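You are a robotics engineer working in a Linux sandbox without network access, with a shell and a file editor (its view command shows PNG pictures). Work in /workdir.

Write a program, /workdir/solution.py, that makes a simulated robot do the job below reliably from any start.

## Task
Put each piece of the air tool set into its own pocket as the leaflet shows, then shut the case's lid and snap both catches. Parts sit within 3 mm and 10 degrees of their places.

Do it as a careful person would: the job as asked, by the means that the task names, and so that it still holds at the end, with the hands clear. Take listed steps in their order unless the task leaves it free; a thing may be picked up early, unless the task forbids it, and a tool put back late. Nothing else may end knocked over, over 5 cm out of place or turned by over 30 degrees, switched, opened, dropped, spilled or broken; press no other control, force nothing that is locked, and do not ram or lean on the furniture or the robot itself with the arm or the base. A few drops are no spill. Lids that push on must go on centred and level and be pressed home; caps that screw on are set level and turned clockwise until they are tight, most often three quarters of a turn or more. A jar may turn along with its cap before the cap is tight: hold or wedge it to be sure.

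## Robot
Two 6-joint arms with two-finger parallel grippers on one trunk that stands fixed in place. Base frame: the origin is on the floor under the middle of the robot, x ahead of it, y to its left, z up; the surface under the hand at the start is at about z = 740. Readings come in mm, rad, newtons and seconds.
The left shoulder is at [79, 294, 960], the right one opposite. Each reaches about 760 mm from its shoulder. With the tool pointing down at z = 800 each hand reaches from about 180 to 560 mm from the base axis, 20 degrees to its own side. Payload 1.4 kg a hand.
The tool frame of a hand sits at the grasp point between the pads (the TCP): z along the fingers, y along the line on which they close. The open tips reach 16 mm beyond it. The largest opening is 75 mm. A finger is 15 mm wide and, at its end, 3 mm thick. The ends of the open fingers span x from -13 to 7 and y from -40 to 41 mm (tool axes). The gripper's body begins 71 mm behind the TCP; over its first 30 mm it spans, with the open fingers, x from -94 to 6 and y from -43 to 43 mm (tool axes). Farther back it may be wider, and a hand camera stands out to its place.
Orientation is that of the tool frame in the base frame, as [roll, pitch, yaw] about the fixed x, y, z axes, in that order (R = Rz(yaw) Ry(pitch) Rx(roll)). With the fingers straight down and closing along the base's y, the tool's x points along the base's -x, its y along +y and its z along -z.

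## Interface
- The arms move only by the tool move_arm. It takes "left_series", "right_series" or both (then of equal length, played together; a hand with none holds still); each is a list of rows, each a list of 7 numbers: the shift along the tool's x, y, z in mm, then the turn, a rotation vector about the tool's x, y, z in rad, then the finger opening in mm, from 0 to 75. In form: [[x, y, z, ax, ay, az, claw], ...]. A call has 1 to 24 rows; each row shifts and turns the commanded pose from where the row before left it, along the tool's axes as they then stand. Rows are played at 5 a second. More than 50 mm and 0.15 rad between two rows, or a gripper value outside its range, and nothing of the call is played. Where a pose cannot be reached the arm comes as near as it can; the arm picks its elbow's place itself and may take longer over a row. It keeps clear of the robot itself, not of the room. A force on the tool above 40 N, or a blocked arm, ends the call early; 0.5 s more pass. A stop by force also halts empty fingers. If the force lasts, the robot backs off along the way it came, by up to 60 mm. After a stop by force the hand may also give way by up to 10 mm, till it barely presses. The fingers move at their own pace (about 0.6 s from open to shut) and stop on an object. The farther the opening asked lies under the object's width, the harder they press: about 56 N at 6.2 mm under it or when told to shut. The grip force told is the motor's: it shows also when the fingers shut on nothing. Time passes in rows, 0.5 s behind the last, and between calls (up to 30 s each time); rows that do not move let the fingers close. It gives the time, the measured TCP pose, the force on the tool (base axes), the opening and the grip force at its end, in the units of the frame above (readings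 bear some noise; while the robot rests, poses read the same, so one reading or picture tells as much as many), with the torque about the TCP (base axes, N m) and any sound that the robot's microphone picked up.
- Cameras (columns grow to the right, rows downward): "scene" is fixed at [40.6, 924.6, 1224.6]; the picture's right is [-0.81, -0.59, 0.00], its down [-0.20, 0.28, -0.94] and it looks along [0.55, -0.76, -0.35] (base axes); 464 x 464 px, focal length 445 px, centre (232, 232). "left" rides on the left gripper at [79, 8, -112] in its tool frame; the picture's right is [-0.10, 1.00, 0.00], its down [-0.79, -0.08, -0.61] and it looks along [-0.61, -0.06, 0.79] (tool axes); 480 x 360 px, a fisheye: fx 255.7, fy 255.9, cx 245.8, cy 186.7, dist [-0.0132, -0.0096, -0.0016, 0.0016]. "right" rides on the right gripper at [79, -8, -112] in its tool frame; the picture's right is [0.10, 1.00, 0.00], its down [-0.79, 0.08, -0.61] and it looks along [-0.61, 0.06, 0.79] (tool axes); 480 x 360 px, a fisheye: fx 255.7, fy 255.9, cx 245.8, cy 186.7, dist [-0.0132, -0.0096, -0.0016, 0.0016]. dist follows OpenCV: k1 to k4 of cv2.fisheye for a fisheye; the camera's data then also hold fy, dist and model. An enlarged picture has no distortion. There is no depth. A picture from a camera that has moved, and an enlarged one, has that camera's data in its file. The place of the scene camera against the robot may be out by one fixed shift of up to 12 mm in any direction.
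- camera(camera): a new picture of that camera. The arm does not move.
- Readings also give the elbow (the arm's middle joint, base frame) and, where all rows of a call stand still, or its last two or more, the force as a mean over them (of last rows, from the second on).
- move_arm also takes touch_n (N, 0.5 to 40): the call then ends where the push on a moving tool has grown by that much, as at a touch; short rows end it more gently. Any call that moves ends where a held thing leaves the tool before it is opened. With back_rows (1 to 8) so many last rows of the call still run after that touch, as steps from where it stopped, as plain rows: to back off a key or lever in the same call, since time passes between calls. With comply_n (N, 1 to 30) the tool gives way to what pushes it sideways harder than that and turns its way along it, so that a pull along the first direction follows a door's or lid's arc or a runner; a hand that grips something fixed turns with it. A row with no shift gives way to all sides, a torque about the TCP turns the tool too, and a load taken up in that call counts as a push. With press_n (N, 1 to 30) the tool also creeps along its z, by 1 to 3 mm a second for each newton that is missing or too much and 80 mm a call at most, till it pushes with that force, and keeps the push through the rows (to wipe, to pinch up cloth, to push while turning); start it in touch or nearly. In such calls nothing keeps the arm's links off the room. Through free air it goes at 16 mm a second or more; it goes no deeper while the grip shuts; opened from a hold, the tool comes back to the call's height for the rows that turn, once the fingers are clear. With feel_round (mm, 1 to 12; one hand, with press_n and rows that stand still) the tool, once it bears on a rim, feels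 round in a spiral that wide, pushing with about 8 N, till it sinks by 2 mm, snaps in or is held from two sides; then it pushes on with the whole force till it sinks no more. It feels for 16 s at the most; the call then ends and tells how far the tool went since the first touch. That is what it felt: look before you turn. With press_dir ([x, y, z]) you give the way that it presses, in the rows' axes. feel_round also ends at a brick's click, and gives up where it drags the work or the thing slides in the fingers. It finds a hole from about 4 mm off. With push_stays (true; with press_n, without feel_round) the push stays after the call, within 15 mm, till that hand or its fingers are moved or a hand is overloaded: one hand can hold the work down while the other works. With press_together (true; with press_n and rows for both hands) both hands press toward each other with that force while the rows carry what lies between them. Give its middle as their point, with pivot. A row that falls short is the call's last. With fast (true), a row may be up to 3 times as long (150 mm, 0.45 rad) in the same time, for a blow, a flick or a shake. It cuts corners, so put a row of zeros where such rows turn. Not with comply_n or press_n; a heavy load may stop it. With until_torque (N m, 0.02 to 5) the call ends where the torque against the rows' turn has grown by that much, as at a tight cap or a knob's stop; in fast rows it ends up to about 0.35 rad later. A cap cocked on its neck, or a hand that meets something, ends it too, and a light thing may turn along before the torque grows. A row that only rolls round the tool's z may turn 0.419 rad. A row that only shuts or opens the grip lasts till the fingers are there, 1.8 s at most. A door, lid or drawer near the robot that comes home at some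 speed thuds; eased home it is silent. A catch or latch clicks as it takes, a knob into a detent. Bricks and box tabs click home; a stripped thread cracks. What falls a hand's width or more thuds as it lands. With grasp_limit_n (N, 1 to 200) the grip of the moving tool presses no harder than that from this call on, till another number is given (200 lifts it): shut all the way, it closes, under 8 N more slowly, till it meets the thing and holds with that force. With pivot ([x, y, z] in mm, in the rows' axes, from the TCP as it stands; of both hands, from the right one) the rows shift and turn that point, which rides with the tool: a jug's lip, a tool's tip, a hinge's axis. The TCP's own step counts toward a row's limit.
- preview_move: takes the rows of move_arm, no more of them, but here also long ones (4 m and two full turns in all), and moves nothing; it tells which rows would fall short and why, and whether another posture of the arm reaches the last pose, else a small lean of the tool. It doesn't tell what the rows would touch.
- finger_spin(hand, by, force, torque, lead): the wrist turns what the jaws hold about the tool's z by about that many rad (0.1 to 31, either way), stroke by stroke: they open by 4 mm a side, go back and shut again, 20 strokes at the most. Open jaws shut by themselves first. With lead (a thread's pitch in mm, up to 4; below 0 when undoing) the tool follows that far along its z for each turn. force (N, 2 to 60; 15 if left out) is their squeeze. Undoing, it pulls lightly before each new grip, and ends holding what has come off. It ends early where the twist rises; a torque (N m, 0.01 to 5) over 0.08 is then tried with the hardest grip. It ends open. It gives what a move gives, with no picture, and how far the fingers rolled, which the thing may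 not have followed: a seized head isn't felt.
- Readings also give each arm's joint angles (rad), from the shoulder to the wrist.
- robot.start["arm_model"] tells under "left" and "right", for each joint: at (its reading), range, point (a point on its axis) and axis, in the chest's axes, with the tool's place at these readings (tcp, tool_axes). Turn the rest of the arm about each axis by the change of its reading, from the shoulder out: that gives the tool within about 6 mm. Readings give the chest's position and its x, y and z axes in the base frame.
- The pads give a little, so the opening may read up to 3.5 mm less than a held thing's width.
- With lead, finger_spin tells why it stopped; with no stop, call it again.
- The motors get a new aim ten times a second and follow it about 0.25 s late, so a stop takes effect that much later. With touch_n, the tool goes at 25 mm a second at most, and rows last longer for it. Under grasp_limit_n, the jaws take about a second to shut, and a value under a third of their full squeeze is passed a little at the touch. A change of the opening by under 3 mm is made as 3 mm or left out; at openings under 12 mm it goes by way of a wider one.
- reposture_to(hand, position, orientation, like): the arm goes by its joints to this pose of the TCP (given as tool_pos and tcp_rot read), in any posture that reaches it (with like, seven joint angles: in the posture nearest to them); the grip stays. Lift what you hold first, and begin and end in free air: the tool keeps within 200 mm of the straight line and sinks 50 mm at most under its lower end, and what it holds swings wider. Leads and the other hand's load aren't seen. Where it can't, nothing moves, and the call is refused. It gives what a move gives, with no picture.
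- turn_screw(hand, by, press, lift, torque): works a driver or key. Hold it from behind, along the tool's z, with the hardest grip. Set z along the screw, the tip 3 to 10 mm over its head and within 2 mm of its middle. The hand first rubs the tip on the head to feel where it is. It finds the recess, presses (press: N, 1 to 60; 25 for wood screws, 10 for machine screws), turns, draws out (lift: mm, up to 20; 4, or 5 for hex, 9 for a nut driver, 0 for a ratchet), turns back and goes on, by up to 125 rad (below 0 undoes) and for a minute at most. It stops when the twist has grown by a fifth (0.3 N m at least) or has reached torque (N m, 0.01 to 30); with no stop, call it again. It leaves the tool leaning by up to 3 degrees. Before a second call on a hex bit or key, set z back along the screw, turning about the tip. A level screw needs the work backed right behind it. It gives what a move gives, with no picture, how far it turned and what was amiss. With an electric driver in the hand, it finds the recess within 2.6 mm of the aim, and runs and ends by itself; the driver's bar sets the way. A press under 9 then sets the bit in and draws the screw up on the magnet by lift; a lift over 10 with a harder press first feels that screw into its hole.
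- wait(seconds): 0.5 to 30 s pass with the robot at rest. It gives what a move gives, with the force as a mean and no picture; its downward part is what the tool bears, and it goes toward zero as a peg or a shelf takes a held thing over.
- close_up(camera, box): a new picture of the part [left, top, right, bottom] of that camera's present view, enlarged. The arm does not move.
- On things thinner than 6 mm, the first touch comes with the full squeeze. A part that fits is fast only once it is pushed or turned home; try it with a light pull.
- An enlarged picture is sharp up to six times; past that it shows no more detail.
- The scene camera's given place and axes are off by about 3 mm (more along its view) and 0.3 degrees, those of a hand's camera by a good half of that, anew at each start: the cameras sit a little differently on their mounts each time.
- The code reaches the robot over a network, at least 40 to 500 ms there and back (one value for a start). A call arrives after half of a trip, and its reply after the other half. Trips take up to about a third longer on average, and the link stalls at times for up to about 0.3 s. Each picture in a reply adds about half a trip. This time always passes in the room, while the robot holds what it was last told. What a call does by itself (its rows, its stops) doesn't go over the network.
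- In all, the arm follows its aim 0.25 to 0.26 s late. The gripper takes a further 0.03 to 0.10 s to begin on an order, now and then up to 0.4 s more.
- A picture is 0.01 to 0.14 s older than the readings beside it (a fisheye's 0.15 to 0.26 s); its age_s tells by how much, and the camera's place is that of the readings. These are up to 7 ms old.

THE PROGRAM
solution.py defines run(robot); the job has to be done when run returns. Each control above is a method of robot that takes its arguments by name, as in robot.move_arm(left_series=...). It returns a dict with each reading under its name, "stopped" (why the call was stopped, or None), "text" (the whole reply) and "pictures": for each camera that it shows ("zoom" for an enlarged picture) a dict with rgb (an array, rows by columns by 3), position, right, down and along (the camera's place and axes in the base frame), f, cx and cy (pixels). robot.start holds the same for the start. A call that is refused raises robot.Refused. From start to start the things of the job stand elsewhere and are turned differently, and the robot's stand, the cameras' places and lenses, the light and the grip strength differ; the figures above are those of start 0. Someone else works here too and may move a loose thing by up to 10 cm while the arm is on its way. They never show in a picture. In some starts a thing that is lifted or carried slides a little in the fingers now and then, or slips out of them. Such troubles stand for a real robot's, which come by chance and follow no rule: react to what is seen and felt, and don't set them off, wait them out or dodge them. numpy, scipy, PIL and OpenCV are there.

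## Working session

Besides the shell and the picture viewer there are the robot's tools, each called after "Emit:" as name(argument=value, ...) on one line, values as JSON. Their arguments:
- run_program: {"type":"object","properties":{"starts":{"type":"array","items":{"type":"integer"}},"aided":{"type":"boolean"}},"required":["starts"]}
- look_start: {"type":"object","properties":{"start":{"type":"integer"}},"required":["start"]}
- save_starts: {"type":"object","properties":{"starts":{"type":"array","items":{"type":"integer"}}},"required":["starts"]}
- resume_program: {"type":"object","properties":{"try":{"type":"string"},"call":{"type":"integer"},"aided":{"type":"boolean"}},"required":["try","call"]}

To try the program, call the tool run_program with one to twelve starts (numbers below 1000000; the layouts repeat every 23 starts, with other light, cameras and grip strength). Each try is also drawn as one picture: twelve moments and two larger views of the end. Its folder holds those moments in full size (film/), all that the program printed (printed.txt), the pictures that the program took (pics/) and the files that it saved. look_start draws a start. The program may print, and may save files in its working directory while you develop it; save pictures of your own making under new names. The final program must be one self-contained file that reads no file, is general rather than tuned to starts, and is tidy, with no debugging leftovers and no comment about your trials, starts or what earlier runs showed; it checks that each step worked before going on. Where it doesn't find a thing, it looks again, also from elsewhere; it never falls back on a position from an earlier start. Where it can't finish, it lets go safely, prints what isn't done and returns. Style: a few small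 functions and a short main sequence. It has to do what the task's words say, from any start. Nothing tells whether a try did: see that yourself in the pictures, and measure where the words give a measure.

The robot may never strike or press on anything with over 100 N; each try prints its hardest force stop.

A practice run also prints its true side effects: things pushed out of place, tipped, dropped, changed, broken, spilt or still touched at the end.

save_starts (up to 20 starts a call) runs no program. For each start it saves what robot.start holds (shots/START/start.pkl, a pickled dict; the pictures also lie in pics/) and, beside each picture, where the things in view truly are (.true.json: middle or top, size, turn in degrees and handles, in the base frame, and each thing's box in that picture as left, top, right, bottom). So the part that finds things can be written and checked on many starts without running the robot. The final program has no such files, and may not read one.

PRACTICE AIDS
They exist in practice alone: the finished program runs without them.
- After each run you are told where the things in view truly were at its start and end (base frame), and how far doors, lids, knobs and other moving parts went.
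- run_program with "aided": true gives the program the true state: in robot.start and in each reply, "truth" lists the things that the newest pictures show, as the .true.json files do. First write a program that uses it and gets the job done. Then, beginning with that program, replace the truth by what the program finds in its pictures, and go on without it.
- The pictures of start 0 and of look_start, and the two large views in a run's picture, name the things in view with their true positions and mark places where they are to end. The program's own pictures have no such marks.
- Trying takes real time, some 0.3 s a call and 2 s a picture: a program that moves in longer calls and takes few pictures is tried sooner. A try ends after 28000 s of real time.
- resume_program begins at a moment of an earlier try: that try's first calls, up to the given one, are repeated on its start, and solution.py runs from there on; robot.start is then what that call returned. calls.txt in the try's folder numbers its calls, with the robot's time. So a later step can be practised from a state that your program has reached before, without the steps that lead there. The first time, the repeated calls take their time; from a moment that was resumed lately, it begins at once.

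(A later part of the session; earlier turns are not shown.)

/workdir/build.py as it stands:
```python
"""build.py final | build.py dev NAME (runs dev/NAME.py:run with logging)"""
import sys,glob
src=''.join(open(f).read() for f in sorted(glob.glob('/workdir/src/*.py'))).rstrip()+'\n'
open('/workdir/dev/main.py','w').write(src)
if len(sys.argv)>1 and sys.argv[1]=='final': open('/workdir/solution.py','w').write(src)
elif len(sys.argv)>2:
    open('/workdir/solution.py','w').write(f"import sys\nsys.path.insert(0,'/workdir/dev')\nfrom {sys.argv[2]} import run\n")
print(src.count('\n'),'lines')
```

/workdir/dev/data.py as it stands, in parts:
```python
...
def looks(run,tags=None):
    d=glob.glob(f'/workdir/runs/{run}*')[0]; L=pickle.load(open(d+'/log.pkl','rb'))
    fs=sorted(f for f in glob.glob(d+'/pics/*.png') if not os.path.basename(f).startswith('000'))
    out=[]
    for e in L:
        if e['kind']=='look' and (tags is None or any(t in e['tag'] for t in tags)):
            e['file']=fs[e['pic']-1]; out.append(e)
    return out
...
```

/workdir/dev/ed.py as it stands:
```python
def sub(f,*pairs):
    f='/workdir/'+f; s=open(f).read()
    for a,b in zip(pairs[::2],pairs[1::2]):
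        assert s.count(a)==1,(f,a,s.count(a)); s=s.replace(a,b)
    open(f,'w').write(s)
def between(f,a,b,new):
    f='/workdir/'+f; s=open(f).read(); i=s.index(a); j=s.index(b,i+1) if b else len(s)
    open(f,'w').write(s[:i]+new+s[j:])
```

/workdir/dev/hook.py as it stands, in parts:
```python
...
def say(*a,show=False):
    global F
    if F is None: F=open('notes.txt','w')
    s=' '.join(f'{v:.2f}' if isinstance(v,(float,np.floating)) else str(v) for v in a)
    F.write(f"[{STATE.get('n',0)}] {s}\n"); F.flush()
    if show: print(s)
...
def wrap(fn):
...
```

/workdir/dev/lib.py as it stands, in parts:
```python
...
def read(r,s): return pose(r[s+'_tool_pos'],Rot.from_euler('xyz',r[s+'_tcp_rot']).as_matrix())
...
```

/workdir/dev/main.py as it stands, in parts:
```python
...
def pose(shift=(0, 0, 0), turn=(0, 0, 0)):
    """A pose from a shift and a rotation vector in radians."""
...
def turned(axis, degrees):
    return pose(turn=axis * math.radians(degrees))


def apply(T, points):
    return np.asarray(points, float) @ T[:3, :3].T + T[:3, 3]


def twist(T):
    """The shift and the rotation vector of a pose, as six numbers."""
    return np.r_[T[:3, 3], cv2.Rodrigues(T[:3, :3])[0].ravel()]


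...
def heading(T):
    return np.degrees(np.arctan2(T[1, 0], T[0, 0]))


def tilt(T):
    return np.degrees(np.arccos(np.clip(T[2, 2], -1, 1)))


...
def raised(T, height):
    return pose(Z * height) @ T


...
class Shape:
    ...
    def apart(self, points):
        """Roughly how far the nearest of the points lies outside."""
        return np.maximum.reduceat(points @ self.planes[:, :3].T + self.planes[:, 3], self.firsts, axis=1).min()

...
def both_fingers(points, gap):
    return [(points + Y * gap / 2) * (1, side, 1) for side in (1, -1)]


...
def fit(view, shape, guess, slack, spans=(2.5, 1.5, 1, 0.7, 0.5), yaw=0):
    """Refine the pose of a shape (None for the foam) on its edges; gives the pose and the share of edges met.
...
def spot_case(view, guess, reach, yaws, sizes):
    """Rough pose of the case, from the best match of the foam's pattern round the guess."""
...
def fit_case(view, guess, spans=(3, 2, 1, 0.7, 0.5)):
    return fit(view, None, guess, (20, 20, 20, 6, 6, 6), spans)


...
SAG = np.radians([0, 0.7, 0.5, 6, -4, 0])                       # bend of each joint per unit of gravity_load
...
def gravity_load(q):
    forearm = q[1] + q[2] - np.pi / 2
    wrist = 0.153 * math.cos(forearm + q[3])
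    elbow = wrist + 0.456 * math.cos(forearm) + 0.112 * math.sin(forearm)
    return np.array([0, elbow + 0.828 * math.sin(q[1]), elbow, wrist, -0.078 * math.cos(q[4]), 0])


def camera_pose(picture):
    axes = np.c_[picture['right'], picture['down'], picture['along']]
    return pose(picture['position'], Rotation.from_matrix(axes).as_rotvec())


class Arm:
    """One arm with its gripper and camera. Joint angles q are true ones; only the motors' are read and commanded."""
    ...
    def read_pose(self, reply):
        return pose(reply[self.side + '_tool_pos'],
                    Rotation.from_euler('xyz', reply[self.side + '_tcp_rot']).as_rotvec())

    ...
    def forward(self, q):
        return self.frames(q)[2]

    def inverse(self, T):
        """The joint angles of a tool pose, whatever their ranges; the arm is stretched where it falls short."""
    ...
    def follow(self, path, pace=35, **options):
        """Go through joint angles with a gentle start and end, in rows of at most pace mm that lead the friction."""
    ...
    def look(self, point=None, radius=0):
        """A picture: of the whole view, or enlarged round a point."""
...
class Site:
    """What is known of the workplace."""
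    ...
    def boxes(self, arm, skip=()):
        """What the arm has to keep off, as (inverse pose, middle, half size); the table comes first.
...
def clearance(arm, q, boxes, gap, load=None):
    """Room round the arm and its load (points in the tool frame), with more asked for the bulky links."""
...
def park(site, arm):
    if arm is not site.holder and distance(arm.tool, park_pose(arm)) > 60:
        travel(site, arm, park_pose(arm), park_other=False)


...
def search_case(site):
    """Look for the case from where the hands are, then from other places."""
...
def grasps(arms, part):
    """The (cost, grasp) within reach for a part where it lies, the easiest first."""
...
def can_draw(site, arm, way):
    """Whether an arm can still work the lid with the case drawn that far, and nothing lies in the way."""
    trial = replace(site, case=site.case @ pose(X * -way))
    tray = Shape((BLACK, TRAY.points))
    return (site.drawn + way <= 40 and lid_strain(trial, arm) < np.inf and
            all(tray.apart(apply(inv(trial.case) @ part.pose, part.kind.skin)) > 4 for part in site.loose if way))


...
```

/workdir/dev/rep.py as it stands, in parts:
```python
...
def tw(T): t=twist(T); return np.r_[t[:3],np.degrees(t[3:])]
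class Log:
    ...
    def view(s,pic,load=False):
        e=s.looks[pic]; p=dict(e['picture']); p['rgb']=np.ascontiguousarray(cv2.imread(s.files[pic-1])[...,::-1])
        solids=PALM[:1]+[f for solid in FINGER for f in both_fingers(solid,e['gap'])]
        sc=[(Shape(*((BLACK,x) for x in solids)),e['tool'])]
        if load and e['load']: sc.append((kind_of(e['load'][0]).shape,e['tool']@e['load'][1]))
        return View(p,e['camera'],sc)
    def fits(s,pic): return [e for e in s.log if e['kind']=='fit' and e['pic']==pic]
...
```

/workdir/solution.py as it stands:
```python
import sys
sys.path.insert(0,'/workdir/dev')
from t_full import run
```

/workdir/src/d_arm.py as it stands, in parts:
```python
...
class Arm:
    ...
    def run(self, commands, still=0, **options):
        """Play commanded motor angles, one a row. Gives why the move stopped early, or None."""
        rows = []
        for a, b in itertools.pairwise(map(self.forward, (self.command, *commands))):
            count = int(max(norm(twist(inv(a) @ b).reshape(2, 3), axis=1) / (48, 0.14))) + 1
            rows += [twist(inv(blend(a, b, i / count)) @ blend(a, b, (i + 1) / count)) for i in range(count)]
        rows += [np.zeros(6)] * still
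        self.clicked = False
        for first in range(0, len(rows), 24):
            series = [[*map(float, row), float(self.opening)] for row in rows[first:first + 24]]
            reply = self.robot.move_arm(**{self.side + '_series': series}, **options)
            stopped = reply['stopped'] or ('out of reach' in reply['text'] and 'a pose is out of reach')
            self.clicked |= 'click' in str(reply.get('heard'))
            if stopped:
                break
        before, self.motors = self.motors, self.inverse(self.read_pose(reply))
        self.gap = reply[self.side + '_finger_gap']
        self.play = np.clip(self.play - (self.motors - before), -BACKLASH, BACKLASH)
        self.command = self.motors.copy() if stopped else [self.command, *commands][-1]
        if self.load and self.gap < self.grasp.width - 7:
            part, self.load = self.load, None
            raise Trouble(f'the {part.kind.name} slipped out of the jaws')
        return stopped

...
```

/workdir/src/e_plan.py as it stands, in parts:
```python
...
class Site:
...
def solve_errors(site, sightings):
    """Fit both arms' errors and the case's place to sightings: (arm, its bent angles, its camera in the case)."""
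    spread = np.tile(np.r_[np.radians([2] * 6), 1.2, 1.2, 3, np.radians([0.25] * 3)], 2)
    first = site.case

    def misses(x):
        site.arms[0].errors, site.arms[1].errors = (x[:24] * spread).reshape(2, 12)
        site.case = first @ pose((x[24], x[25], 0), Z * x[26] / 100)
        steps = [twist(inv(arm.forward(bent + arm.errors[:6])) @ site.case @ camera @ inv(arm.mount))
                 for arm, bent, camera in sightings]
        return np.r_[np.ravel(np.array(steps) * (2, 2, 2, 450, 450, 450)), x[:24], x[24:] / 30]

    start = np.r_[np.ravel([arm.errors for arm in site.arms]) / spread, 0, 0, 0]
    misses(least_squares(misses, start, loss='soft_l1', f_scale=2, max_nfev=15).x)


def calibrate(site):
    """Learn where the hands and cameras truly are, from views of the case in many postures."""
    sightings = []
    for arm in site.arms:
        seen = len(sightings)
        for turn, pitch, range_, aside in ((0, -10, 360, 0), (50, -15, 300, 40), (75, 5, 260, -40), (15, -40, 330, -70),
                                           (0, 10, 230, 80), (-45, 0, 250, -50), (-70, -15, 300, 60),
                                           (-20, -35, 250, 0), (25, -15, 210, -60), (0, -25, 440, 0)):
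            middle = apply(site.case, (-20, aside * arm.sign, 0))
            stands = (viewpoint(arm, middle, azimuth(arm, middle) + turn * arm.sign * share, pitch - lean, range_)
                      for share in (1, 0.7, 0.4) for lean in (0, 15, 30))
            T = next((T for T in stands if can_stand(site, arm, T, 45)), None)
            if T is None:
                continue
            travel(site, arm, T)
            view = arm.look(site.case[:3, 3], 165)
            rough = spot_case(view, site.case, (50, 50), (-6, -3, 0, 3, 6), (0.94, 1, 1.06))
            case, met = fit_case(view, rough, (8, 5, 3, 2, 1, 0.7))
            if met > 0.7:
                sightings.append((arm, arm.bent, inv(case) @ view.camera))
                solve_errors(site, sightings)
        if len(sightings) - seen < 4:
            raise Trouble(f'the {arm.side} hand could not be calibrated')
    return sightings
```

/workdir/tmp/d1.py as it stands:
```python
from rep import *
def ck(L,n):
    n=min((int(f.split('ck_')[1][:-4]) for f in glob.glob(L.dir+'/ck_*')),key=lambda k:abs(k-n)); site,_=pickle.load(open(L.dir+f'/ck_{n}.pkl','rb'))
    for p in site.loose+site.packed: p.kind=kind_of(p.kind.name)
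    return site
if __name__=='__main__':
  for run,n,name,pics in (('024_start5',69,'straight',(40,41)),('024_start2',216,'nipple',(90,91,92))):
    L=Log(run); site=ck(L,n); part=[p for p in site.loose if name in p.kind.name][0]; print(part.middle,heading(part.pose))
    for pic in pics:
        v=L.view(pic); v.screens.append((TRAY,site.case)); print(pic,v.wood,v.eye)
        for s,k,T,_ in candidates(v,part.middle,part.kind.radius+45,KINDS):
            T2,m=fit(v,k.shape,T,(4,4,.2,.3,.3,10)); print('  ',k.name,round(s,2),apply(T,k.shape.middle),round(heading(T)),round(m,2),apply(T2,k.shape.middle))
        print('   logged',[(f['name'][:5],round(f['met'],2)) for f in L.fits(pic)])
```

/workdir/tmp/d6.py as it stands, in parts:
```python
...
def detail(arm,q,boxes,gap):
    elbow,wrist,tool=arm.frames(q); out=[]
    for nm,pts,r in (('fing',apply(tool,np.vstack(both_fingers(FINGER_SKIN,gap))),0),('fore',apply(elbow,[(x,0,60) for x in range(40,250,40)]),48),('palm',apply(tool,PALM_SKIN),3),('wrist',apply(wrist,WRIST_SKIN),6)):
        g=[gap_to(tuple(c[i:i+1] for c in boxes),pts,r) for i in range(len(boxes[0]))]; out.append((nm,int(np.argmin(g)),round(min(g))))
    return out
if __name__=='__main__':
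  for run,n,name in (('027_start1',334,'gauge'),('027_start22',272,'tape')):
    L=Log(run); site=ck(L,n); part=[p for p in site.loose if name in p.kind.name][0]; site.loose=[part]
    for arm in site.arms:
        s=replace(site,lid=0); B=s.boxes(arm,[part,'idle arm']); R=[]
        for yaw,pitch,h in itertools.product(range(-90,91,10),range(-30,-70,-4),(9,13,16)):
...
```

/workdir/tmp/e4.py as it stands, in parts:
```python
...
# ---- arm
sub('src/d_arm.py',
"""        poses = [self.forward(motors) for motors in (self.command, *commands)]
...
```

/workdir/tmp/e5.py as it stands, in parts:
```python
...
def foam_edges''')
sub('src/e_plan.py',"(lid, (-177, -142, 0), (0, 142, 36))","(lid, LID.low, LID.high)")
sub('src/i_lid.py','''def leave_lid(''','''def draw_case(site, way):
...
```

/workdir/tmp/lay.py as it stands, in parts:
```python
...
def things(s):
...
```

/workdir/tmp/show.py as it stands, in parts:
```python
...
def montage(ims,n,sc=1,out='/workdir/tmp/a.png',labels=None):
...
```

```bash
cd /workdir && cat > tmp/d10.py <<'E'
from d6 import *
L=Log('027_start1'); site=ck(L,334); part=[p for p in site.loose if 'gauge' in p.kind.name][0]; holder,arm=site.arms
for way in (0,20,35):
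    s=replace(site,case=site.case@pose(X*-way),lid=2,holder=holder); print(way,can_draw(site,holder,way)); G=grasps([arm],part); B=s.boxes(arm,[part,'idle arm']); R=[]
    for c,g in G:
        T=part.pose@g.hold; R.append((min(clearance(arm,arm.inverse(raised(T,up)),B,g.opening)-need for up,need in ((0,2),(12,4),(g.lift,8))),round(heading(T@turned(Z,180))),round(tilt(T))-180,detail(arm,arm.inverse(T),B,g.opening),part.kind.shape.apart(apply(g.hold, np.vstack(both_fingers(FINGER_SKIN, g.opening))))))
    R.sort(key=lambda r:-r[0]); print(*R[:6],sep='\n')
E
./py tmp/d10.py
```

```text
0 True
(np.float64(-6.958760836501256), 51, -60, [('fing', 10, -5), ('fore', 10, 89), ('palm', 10, -3), ('wrist', 10, 64)], np.float64(6.541102762807039))
(np.float64(-8.91805522965069), 51, -60, [('fing', 10, -7), ('fore', 10, 84), ('palm', 10, -6), ('wrist', 10, 59)], np.float64(6.541102762807064))
(np.float64(-15.193688844782457), 41, -55, [('fing', 10, -4), ('fore', 7, 87), ('palm', 5, -7), ('wrist', 10, 72)], np.float64(6.506903903649462))
(np.float64(-15.215535182007756), 41, -55, [('fing', 10, 1), ('fore', 7, 88), ('palm', 5, -7), ('wrist', 10, 77)], np.float64(6.506903903649434))
(np.float64(-15.934566355069137), 41, -60, [('fing', 10, -7), ('fore', 10, 78), ('palm', 10, -12), ('wrist', 10, 56)], np.float64(6.532719590522525))
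(np.float64(-15.95641269229435), 41, -60, [('fing', 10, -5), ('fore', 10, 82), ('palm', 10, -9), ('wrist', 10, 61)], np.float64(6.5327195905225))
20 True
(np.float64(-3.1944626132055873), 51, -60, [('fing', 10, 11), ('fore', 10, 89), ('palm', 0, -1), ('wrist', 10, 65)], np.float64(6.541102762807039))
(np.float64(-8.19438016446918), 51, -60, [('fing', 0, 11), ('fore', 10, 85), ('palm', 0, -6), ('wrist', 10, 60)], np.float64(6.541102762807064))
(np.float64(-15.193688844782457), 41, -55, [('fing', 0, 11), ('fore', 10, 93), ('palm', 5, -7), ('wrist', 10, 73)], np.float64(6.506903903649462))
(np.float64(-15.215535182007756), 41, -55, [('fing', 10, 12), ('fore', 10, 98), ('palm', 5, -7), ('wrist', 10, 78)], np.float64(6.506903903649434))
(np.float64(-15.934566355069137), 41, -60, [('fing', 10, 9), ('fore', 10, 78), ('palm', 10, -11), ('wrist', 10, 57)], np.float64(6.532719590522525))
(np.float64(-15.95641269229435), 41, -60, [('fing', 10, 9), ('fore', 10, 83), ('palm', 10, -8), ('wrist', 10, 62)], np.float64(6.5327195905225))
35 True
(np.float64(-3.1944626132055873), 51, -60, [('fing', 0, 16), ('fore', 10, 90), ('palm', 0, -1), ('wrist', 10, 65)], np.float64(6.541102762807039))
(np.float64(-8.19438016446918), 51, -60, [('fing', 0, 11), ('fore', 10, 85), ('palm', 0, -6), ('wrist', 10, 60)], np.float64(6.541102762807064))
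(np.float64(-15.193688844782457), 41, -55, [('fing', 0, 11), ('fore', 10, 94), ('palm', 5, -7), ('wrist', 10, 73)], np.float64(6.506903903649462))
(np.float64(-15.215535182007756), 41, -55, [('fing', 0, 16), ('fore', 7, 97), ('palm', 5, -7), ('wrist', 10, 78)], np.float64(6.506903903649434))
(np.float64(-15.934566355069165), 41, -60, [('fing', 0, 11), ('fore', 10, 79), ('palm', 0, -6), ('wrist', 10, 58)], np.float64(6.532719590522525))
(np.float64(-15.95641269229435), 41, -60, [('fing', 0, 16), ('fore', 10, 84), ('palm', 5, -8), ('wrist', 10, 63)], np.float64(6.5327195905225))
```

```bash
cd /workdir && cat > tmp/c1.py <<'E'
from d1 import *
from lay import things
def data(run):
    L=Log(run); site=ck(L,60); S=[]
    for p,e in L.looks.items():
        if e['tag']=='calibrate':
            f=L.fits(p)[-1]
            if f['met']>.7: S.append((int(e['side']=='right'),e['motors']+e['play'],inv(f['T'])@e['camera']))
    s=int(run.split('start')[1]); c=[t for t in things(s%23) if 'air tool case' in t['name']][0]['centre']
    return L,site,S,pose((c[0]+3.3-3.3*0,c[1],764))
def solve(site,S,true,prior=None,sag=0,nfev=15):
    spread=np.tile(np.r_[np.radians([2]*6),1.2,1.2,3,np.radians([.25]*3)],2)
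    def f(x,raw=False):
        E=(x[:24]*spread).reshape(2,12); case=true@pose((x[24],x[25],0),Z*x[26]/100); R=[]
        for i,m,cam in S:
            a=site.arms[i]; a.errors=E[i]; g=gravity_load(m+E[i][:6]); q=m+E[i][:6]+(SAG+sag*np.radians([0,.7,1,4,4,0])*x[27+6*i:33+6*i])*g
            R.append(twist(inv(a.forward(q))@case@cam@inv(a.mount)))
        R=np.array(R)
        if raw: return R,E
        return np.r_[np.ravel(R*(2,2,2,450,450,450)),x[:24],x[24:27]/(prior if prior is not None else 30),x[27:]]
    r=least_squares(f,np.zeros(39),loss='soft_l1',f_scale=2,max_nfev=nfev); R,E=f(r.x,True)
    return f"cost {r.cost:.0f} case {r.x[24:27]*(1,1,.573)} rms {np.sqrt((R[:,:3]**2).sum(1).mean()):.1f} {np.degrees(np.sqrt((R[:,3:]**2).sum(1).mean())):.2f} err {np.degrees(E[:,:6]).round(1).tolist()}"
if __name__=='__main__':
  for run in sys.argv[1:]:
    L,site,S,true=data(run); print(run,len(S),tw(inv(true)@site.case)[[0,1,5]])
    print('  free ',solve(site,S,true)); print('  prior',solve(site,S,true,np.array([8,8,.6])));print('  sag  ',solve(site,S,true,None,1))
E
./py tmp/c1.py 027_start1 027_start2 027_start4 027_start7 027_start16 027_start22
```

```text
027_start1 19 [ 3.3 24.5  2.7]
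  free  cost 379 case [ 3.3 24.4  2.7] rms 7.0 1.22 err [[-2.9, -0.7, 0.1, 1.5, 0.2, -2.3], [2.2, -0.5, -0.3, -4.5, -0.8, 2.3]]
  prior cost 394 case [ 3.1 23.6  2.6] rms 6.9 1.22 err [[-2.9, -0.7, 0.1, 1.5, 0.2, -2.3], [2.2, -0.6, -0.2, -4.5, -0.8, 2.4]]
  sag   cost 381 case [ 6.3 28.6  3.3] rms 7.2 1.18 err [[-3.5, -0.3, -0.1, 1.5, 0.2, -2.3], [2.3, 1.1, -2.0, -4.1, -0.9, 1.8]]
027_start2 20 [2.3 4.9 1. ]
  free  cost 51 case [2.3 5.  1. ] rms 0.9 0.19 err [[-0.8, -0.7, -0.3, 0.0, 0.1, 0.5], [0.9, -0.5, -0.3, -2.0, 0.7, 0.5]]
  prior cost 54 case [2.3 4.8 0.9] rms 0.9 0.20 err [[-0.7, -0.7, -0.3, 0.0, 0.1, 0.4], [0.8, -0.5, -0.3, -1.9, 0.7, 0.5]]
  sag   cost 43 case [2.4 5.2 1. ] rms 0.8 0.17 err [[-0.8, -0.5, -0.1, 0.0, 0.1, 0.5], [0.9, -0.3, -0.6, -2.0, 0.7, 0.5]]
027_start4 20 [ 5.6 -1.9  0. ]
  free  cost 40 case [ 5.7 -1.9 -0. ] rms 0.8 0.17 err [[0.6, -0.8, 0.1, -2.2, 1.3, 1.3], [0.2, -0.4, -0.5, -1.3, 1.2, -0.6]]
  prior cost 41 case [ 5.7 -1.9 -0. ] rms 0.8 0.17 err [[0.6, -0.8, 0.1, -2.2, 1.3, 1.3], [0.2, -0.4, -0.5, -1.3, 1.2, -0.6]]
  sag   cost 32 case [ 6.2 -2.3 -0. ] rms 0.5 0.16 err [[0.6, -0.2, -0.1, -2.1, 1.3, 1.2], [0.2, -0.1, -0.4, -1.3, 1.2, -0.6]]
027_start7 20 [-2.   2.8  0.3]
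  free  cost 54 case [-2.   2.8  0.3] rms 0.9 0.22 err [[-0.1, -0.8, 0.3, 0.0, 1.2, 0.7], [0.8, -0.6, -0.2, -0.6, 1.2, 2.4]]
  prior cost 55 case [-2.   2.7  0.3] rms 0.9 0.22 err [[-0.0, -0.8, 0.3, 0.0, 1.2, 0.7], [0.8, -0.7, -0.1, -0.6, 1.2, 2.4]]
  sag   cost 46 case [-1.9  3.   0.3] rms 0.7 0.20 err [[-0.1, -0.6, 0.2, 0.0, 1.2, 0.7], [0.8, -0.3, -0.1, -0.6, 1.2, 2.4]]
027_start16 20 [ 1.2 -6.8 -1.1]
  free  cost 62 case [ 1.2 -6.8 -1.1] rms 0.9 0.23 err [[1.7, -0.7, -0.2, -2.6, 2.1, 0.4], [-0.6, -0.5, -0.1, 0.2, 1.4, 0.5]]
  prior cost 66 case [ 1.2 -6.6 -1. ] rms 0.9 0.23 err [[1.7, -0.7, -0.1, -2.6, 2.1, 0.5], [-0.6, -0.4, -0.2, 0.2, 1.4, 0.5]]
  sag   cost 54 case [ 2.  -6.8 -1.1] rms 0.7 0.22 err [[1.7, -0.3, -0.7, -2.6, 2.1, 0.3], [-0.7, 0.0, -0.3, 0.1, 1.4, 0.5]]
027_start22 19 [-1.8  0.5  0.1]
  free  cost 51 case [-1.8  0.5  0.1] rms 0.8 0.23 err [[-0.4, -0.6, 0.2, -0.1, -0.5, -0.1], [-0.5, -0.4, -0.0, -0.1, -0.9, 0.1]]
  prior cost 51 case [-1.8  0.4  0.1] rms 0.8 0.23 err [[-0.4, -0.6, 0.2, -0.1, -0.5, -0.1], [-0.5, -0.4, -0.0, -0.1, -0.9, 0.2]]
  sag   cost 44 case [-1.1  0.9  0.2] rms 0.7 0.22 err [[-0.5, -0.2, -0.0, -0.2, -0.5, -0.1], [-0.5, 0.3, -0.4, 0.0, -0.9, 0.1]]
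```

```bash
cd /workdir && cat > tmp/c2.py <<'E'
from c1 import *
L,site,S,true=data('027_start1'); i=0
for p,e in L.looks.items():
    if e['tag']=='calibrate':
        f=L.fits(p)[-1]; a=site.arms[e['side']=='right']; m=e['motors']+e['play']; q=m+a.errors[:6]+SAG*gravity_load(m+a.errors[:6])
        print(p,e['side'],round(float(f['met']),2),tw(inv(a.forward(q))@site.case@inv(f['T'])@e['camera']@inv(a.mount)),m.round(2).tolist())
print(open(L.dir+'/notes.txt').read()[:700])
E
./py tmp/c2.py
```

```text
2 left 1.0 [-0.4  0.2  0.4  0.1  0.1  0.1] [0.55, 0.16, 1.73, 0.81, 1.58, 0.03]
3 left 1.0 [-0.4  0.1 -0.2 -0.1  0.2 -0. ] [0.56, 0.61, 1.18, 1.17, 1.76, 0.97]
4 left 0.99 [ 0.3 -0.5 -0.3 -0.1 -0.1 -0.1] [0.77, 0.73, 1.17, 0.99, 1.95, 1.09]
5 left 1.0 [ 0.9 -0.4  0.   0.  -0.1  0.2] [0.85, 0.1, 2.11, 0.26, 1.87, 0.41]
6 left 1.0 [-0.4  0.5 -0.5  0.   0.  -0.1] [0.4, 0.86, 1.01, 1.15, 1.57, 0.05]
7 left 1.0 [ 0.7 -0.2  0.2 -0.   0.  -0. ] [0.59, 0.87, 0.93, 1.13, 1.38, -0.75]
8 left 1.0 [-0.2 -1.2  0.5 -0.1  0.  -0. ] [0.31, 0.64, 1.14, 1.27, 1.31, -1.29]
9 left 1.0 [-0.3  0.6  0.2  0.1 -0.1  0.1] [0.43, 0.31, 1.96, 0.28, 1.3, -0.34]
10 left 0.99 [ 0.4  0.  -0.7 -0.1 -0.  -0.1] [0.65, 1.02, 0.77, 1.08, 1.68, 0.48]
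11 left 1.0 [-0.3  0.5  0.4  0.1 -0.   0. ] [0.56, -0.08, 1.75, 1.01, 1.58, 0.07]
12 right 1.0 [-0.2  0.2  0.8 -0.2  0.2 -0.1] [0.73, 0.34, 1.47, 0.86, 1.58, 0.03]
13 right 1.0 [ 1.1 -0.2  1.   0.3 -0.1  0.1] [0.85, 0.73, 1.11, 1.11, 2.04, 0.98]
14 right 1.0 [-21.7   8.9 -18.6  -2.8  -4.3   1.3] [0.82, 1.13, 0.47, 1.27, 1.84, 0.53]
15 right 0.12 [ 23.9 -12.7 -24.3  -1.4   2.5   0.5] [0.93, 0.43, 1.74, 0.41, 1.85, 0.26]
16 right 0.99 [-0.4 -1.1 -0.5  0.1  0.  -0. ] [0.56, 0.75, 1.24, 0.86, 1.59, -0.06]
17 right 0.98 [ 2.   2.7 -0.3  0.   0.1 -0. ] [0.61, 1.03, 0.7, 1.13, 1.17, -0.9]
18 right 1.0 [-1.2 -0.3  0.1  0.1 -0.2 -0. ] [0.36, 0.65, 1.25, 1.05, 1.12, -1.07]
19 right 0.99 [-0.7 -0.5 -0.6 -0.1 -0.  -0.1] [0.6, 0.61, 1.52, 0.52, 1.33, -0.4]
20 right 1.0 [ 2.5 -1.  -0.7  0.1 -0.1 -0. ] [0.83, 1.13, 0.61, 0.98, 1.83, 0.4]
21 right 1.0 [-0.3  0.1  0.8 -0.   0.3 -0. ] [0.7, 0.25, 1.4, 1.15, 1.6, -0.01]
[73] SURVEY pic 41 () {} missing [('dial gauge', 1)]
[73] checkpoint 73 73
[76]   again pic 42 straight connector (array([-1.8, -0.9,  0. ]), 1)
[76] PICK straight connector left [480.  358.5 748.2] z0 0.00 yaw 5 pitch 0 w 48 t 184.40
[82]   load pic 44 met 0.94 n 1 gap 47.20 grip [ 0.6  0.1 -0.7 -0.  -0.2  0.6]
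[82]  INSERT yaw 3 pitch 0 q [0.27, 0.97, 1.19, 0.98, 1.57, 0.33] z -5.20
[84]   load pic 45 met 0.85 n 1 gap 47.20 grip [ 0.6  0.1 -0.7 -0.  -0.2  0.6]
[84]     case met 0.92 miss [ 0.3  0.7 20.8 -0.3 -0.4  0.1] z 15.58 znom 16.58 mid [-29.4  99.   23.8] TRUE [-27.  99.  25.] yaw 0 tilt 0 case [502.0, 
[86]     case met 0.79 miss [-1.1 -0.7 -0.3  0.1  0.1 -0.1] z -5.49 znom -4.50 mi
```

```bash
cd /workdir && cat > tmp/c3.py <<'E'
from c1 import *
L,site,S,true=data('027_start1')
for p in (13,14,15):
    e=L.looks[p]; a=site.arms[1]; mv=[m for m in L.log if m['kind']=='move' and m['n']<e['n']][-1]; r=mv['r']
    print(p,'cmd',e['command'].round(2).tolist(),'mot',e['motors'].round(2).tolist(),'joints',r['right_joint angles'],r['right_force'],r['right_torque'],r['stopped'],len(mv['kw']['right_series']),r['time'],e['picture'].get('age_s'))
    print('   cam vs read',camera_pose(e['picture'])[:3,3]-(a.read_pose(r)@a.given_mount)[:3,3], e['tool'][:3,3], apply(inv(site.case),e['tool'][:3,3]))
montage([cv2.resize(L.view(p).picture['rgb'],(340,340)) for p in (13,14,15)],3)
E
./py tmp/c3.py
```

```text
13 cmd [0.86, 0.75, 1.1, 1.12, 2.05, 0.99] mot [0.86, 0.73, 1.11, 1.11, 2.04, 0.98] joints [0.855, 0.731, 0.0, 1.11, 1.108, 2.042, 0.983] [-3.1, -3.8, -0.3] [0.03, 0.05, 0.04] None 12 64.2 0.249
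   cam vs read [-0.1  0.4  0.3] [394.3  46.9 913.3] [-115.5  -22.1  149.3]
14 cmd [0.82, 1.1, 0.51, 1.24, 1.83, 0.52] mot [0.82, 1.13, 0.47, 1.27, 1.84, 0.53] joints [0.817, 1.124, 0.0, 0.48, 1.264, 1.834, 0.527] [6.3, 7.8, 1.2] [-0.06, 0.02, -0.04] None 8 69.1 0.256
   cam vs read [ 1.   0.7 -0.2] [433.3 105.4 881.2] [-73.7  34.4 117.2]
15 cmd [0.93, 0.42, 1.71, 0.42, 1.86, 0.25] mot [0.93, 0.43, 1.74, 0.41, 1.85, 0.25] joints [0.929, 0.428, 0.0, 1.738, 0.41, 1.848, 0.255] [-1.0, -2.4, -3.4] [0.12, -0.05, 0.02] None 8 73.5 0.248
   cam vs read [0.2 0.9 1.5] [338.4  43.  901. ] [-171.5  -23.3  137. ]
(340, 1020, 3)
```

View /workdir/tmp/a.png

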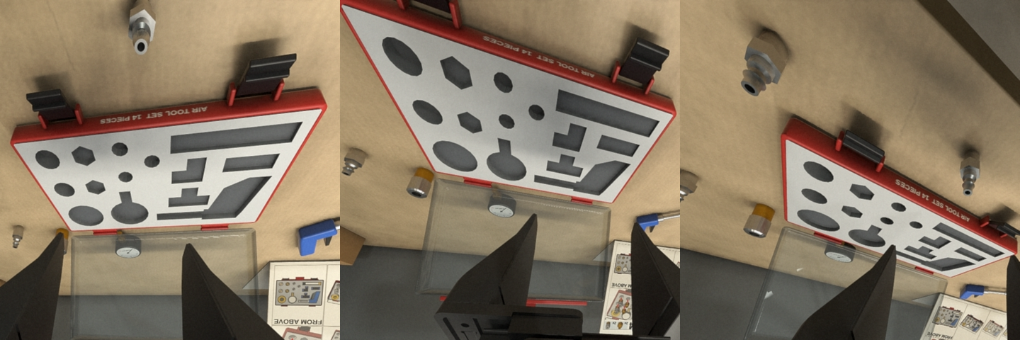

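```bash
cd /workdir && cat > dev/t_str.py <<'E'
from hook import *
from main import *
def go(robot):
    site = Site([Arm(robot, side) for side in ('left', 'right')]); site.case=search_case(site); arm=site.arms[1]
    park(site,site.arms[0])
    A=np.array([0.86, 0.75, 1.1, 1.12, 2.05, 0.99])
    for el,sh in ((0.51,1.1),(0.45,1.13),(0.6,1.05),(0.75,0.98)):
        arm.follow([A],35,still=1); B=np.array([0.82, sh, el, 1.24, 1.83, 0.52]); B=B+SAG*gravity_load(B)
        arm.follow([B],35,still=1); out=[]; r=STATE['last']; j0=r['right_joint angles']
        for k in range(3):
            v=arm.look(site.case[:3,3],165); c,m=fit_case(v,spot_case(v,site.case,(60,60),(-6,-3,0,3,6),(.94,1,1.06)),(8,5,3,2,1,.7)); out.append(c)
            if k==1: r=robot.wait(seconds=1)
        say(el,j0,r['right_joint angles'],[tw(inv(out[2])@c) for c in out[:2]],tw(inv(site.case)@out[2]),show=True)
run=wrap(go)
E
python3 build.py dev t_str
```

```text
1555 lines
```

Emit:
run_program(starts=[1], aided=true)

```text
start 1: the program ran to its end; ended at 49 s after 26 calls; force stops 0; side effects: none; picture: runs/028_start1/film.png
truly, at the start (base frame, mm): blow gun middle [652.0, 335.0, 751.0], turned 128.0 degrees; dial gauge middle [663.0, -10.0, 752.0], turned -78.0 degrees; thread tape roll middle [521.0, -217.0, 749.0], turned -163.0 degrees; tire chuck middle [369.0, 268.0, 749.0], turned -107.0 degrees; quick coupler middle [625.0, -122.0, 762.0], turned 101.0 degrees; hex reducer middle [561.0, -404.0, 755.0], turned -12.0 degrees; quick coupler middle [622.0, -395.0, 762.0], turned -26.0 degrees; hex reducer middle [346.0, -238.0, 755.0], turned 37.0 degrees; steel nipple middle [605.0, -195.0, 760.0], turned -5.0 degrees; steel nipple middle [354.0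, 47.0, 760.0], turned 75.0 degrees; steel nipple middle [373.0, -100.0, 760.0], turned -105.0 degrees; tee connector middle [652.0, 494.0, 748.0], turned -143.0 degrees; elbow connector middle [446.0, 402.0, 748.0], turned -1.0 degrees; straight connector middle [492.0, 334.0, 748.0], turned -88.0 degrees; left case catch middle [396.0, 135.0, 757.0], turned to 60.0 degrees (shut 0.0, open 60.0); air tool case middle [502.0, 50.0, 752.0], turned -90.0 degrees
truly, at the end (base frame, mm): blow gun middle [652.0, 335.0, 751.0], turned 128.0 degrees; dial gauge middle [663.0, -10.0, 752.0], turned -78.0 degrees; thread tape roll middle [521.0, -217.0, 749.0], turned -163.0 degrees; tire chuck middle [369.0, 268.0, 749.0], turned -107.0 degrees; quick coupler middle [625.0, -122.0, 762.0], turned 101.0 degrees; hex reducer middle [561.0, -404.0, 755.0], turned -12.0 degrees; quick coupler middle [622.0, -395.0, 762.0], turned -26.0 degrees; hex reducer middle [346.0, -238.0, 755.0], turned 37.0 degrees; steel nipple middle [605.0, -195.0, 760.0], turned -5.0 degrees; steel nipple middle [354.0, 47.0, 760.0], turned 75.0 degrees; steel nipple middle [373.0, -100.0, 760.0], turned -105.0 degrees; tee connector middle [652.0, 494.0, 748.0], turned -143.0 degrees; elbow connector middle [446.0, 402.0, 748.0], turned -1.0 degrees; straight connector middle [492.0, 334.0, 748.0], turned -88.0 degrees; left case catch middle [396.0, 135.0, 757.0], turned to 60.0 degrees (shut 0.0, open 60.0); right case catch middle [396.0, -35.0, 757.0], turned to 60.0 degrees (shut 0.0, open 60.0)
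truly, parts that move: left case catch turns from 0 (shut) to 60 (open) degrees: 60 at the start, 60 to 60 on the way, 60 at the end; right case catch turns from 0 (shut) to 60 (open) degrees: 60 at the start, 60 to 60 on the way, 60 at the end
0.51 [0.817, 1.101, 0.0, 0.506, 1.25, 1.829, 0.52] [0.817, 1.101, 0.0, 0.518, 1.246, 1.829, 0.52] [array([-13.7, -15.6, -18.1,  -2.4,   2.1,  -0. ]), array([-0. , -0.3, -0.2, -0. ,  0. , -0. ])] [  0.9 -16.4  -3.8  -4.7   2.7   0.5]
0.45 [0.817, 1.166, 0.0, 0.436, 1.264, 1.834, 0.52] [0.817, 1.166, 0.0, 0.447, 1.25, 1.834, 0.52] [array([-32.1, -35.8, -41.1,  -5.4,   4.8,   0. ]), array([ -8.9, -10.1, -11.7,  -1.6,   1.4,  -0. ])] [  1.3 -15.5  -3.2  -5.1   3.2   0.5]
0.60 [0.817, 1.072, 0.0, 0.543, 1.274, 1.829, 0.522] [0.817, 1.072, 0.0, 0.553, 1.272, 1.829, 0.522] [array([ -8. ,  -9.1, -11.1,  -1.4,   1.2,  -0. ]), array([-0.1, -0.3, -0.3, -0. ,  0. , -0. ])] [ -0.3 -17.1  -4.9  -4.7   2.8   0.6]
0.75 [0.817, 0.977, 0.0, 0.745, 1.248, 1.831, 0.522] [0.817, 0.979, 0.0, 0.744, 1.248, 1.831, 0.522] [array([ 0.2,  0. , -0. ,  0. , -0. , -0. ]), array([ 0.1,  0. , -0. ,  0. , -0. , -0. ])] [ -4.6 -18.6  -9.7  -4.9   3.2   0.8]
real 25.04 cpu 7.50 calls 26 pics 13
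```

```bash
cd /workdir && cat > tmp/e6.py <<'E'
from ed import *
sub('src/d_arm.py',"        rows += [np.zeros(6)] * still\n","        stretched = still and commands and commands[-1][2] < 0.72        # there the elbow is slow to come to rest\n        rows += [np.zeros(6)] * (still + 5 if stretched else still)\n")
sub('src/e_plan.py',"""to sightings: (arm, its bent angles, its camera in the case).\"\"\"
""","""to sightings: (arm, its bent angles, its camera in the case).

    Gives the sightings that agree with the fit.
    \"\"\"
""","""    misses(least_squares(misses, start, loss='soft_l1', f_scale=2, max_nfev=15).x)
""","""    left = misses(least_squares(misses, start, loss='soft_l1', f_scale=2, max_nfev=15).x)
    return [sighting for sighting, miss in zip(sightings, left[:-27].reshape(-1, 6)) if norm(miss) < 15]
""","""could not be calibrated')
    return sightings
""","""could not be calibrated')
    solve_errors(site, solve_errors(site, sightings))
""")
E
./py tmp/e6.py; python3 build.py dev t_full
```

```text
1560 lines
```

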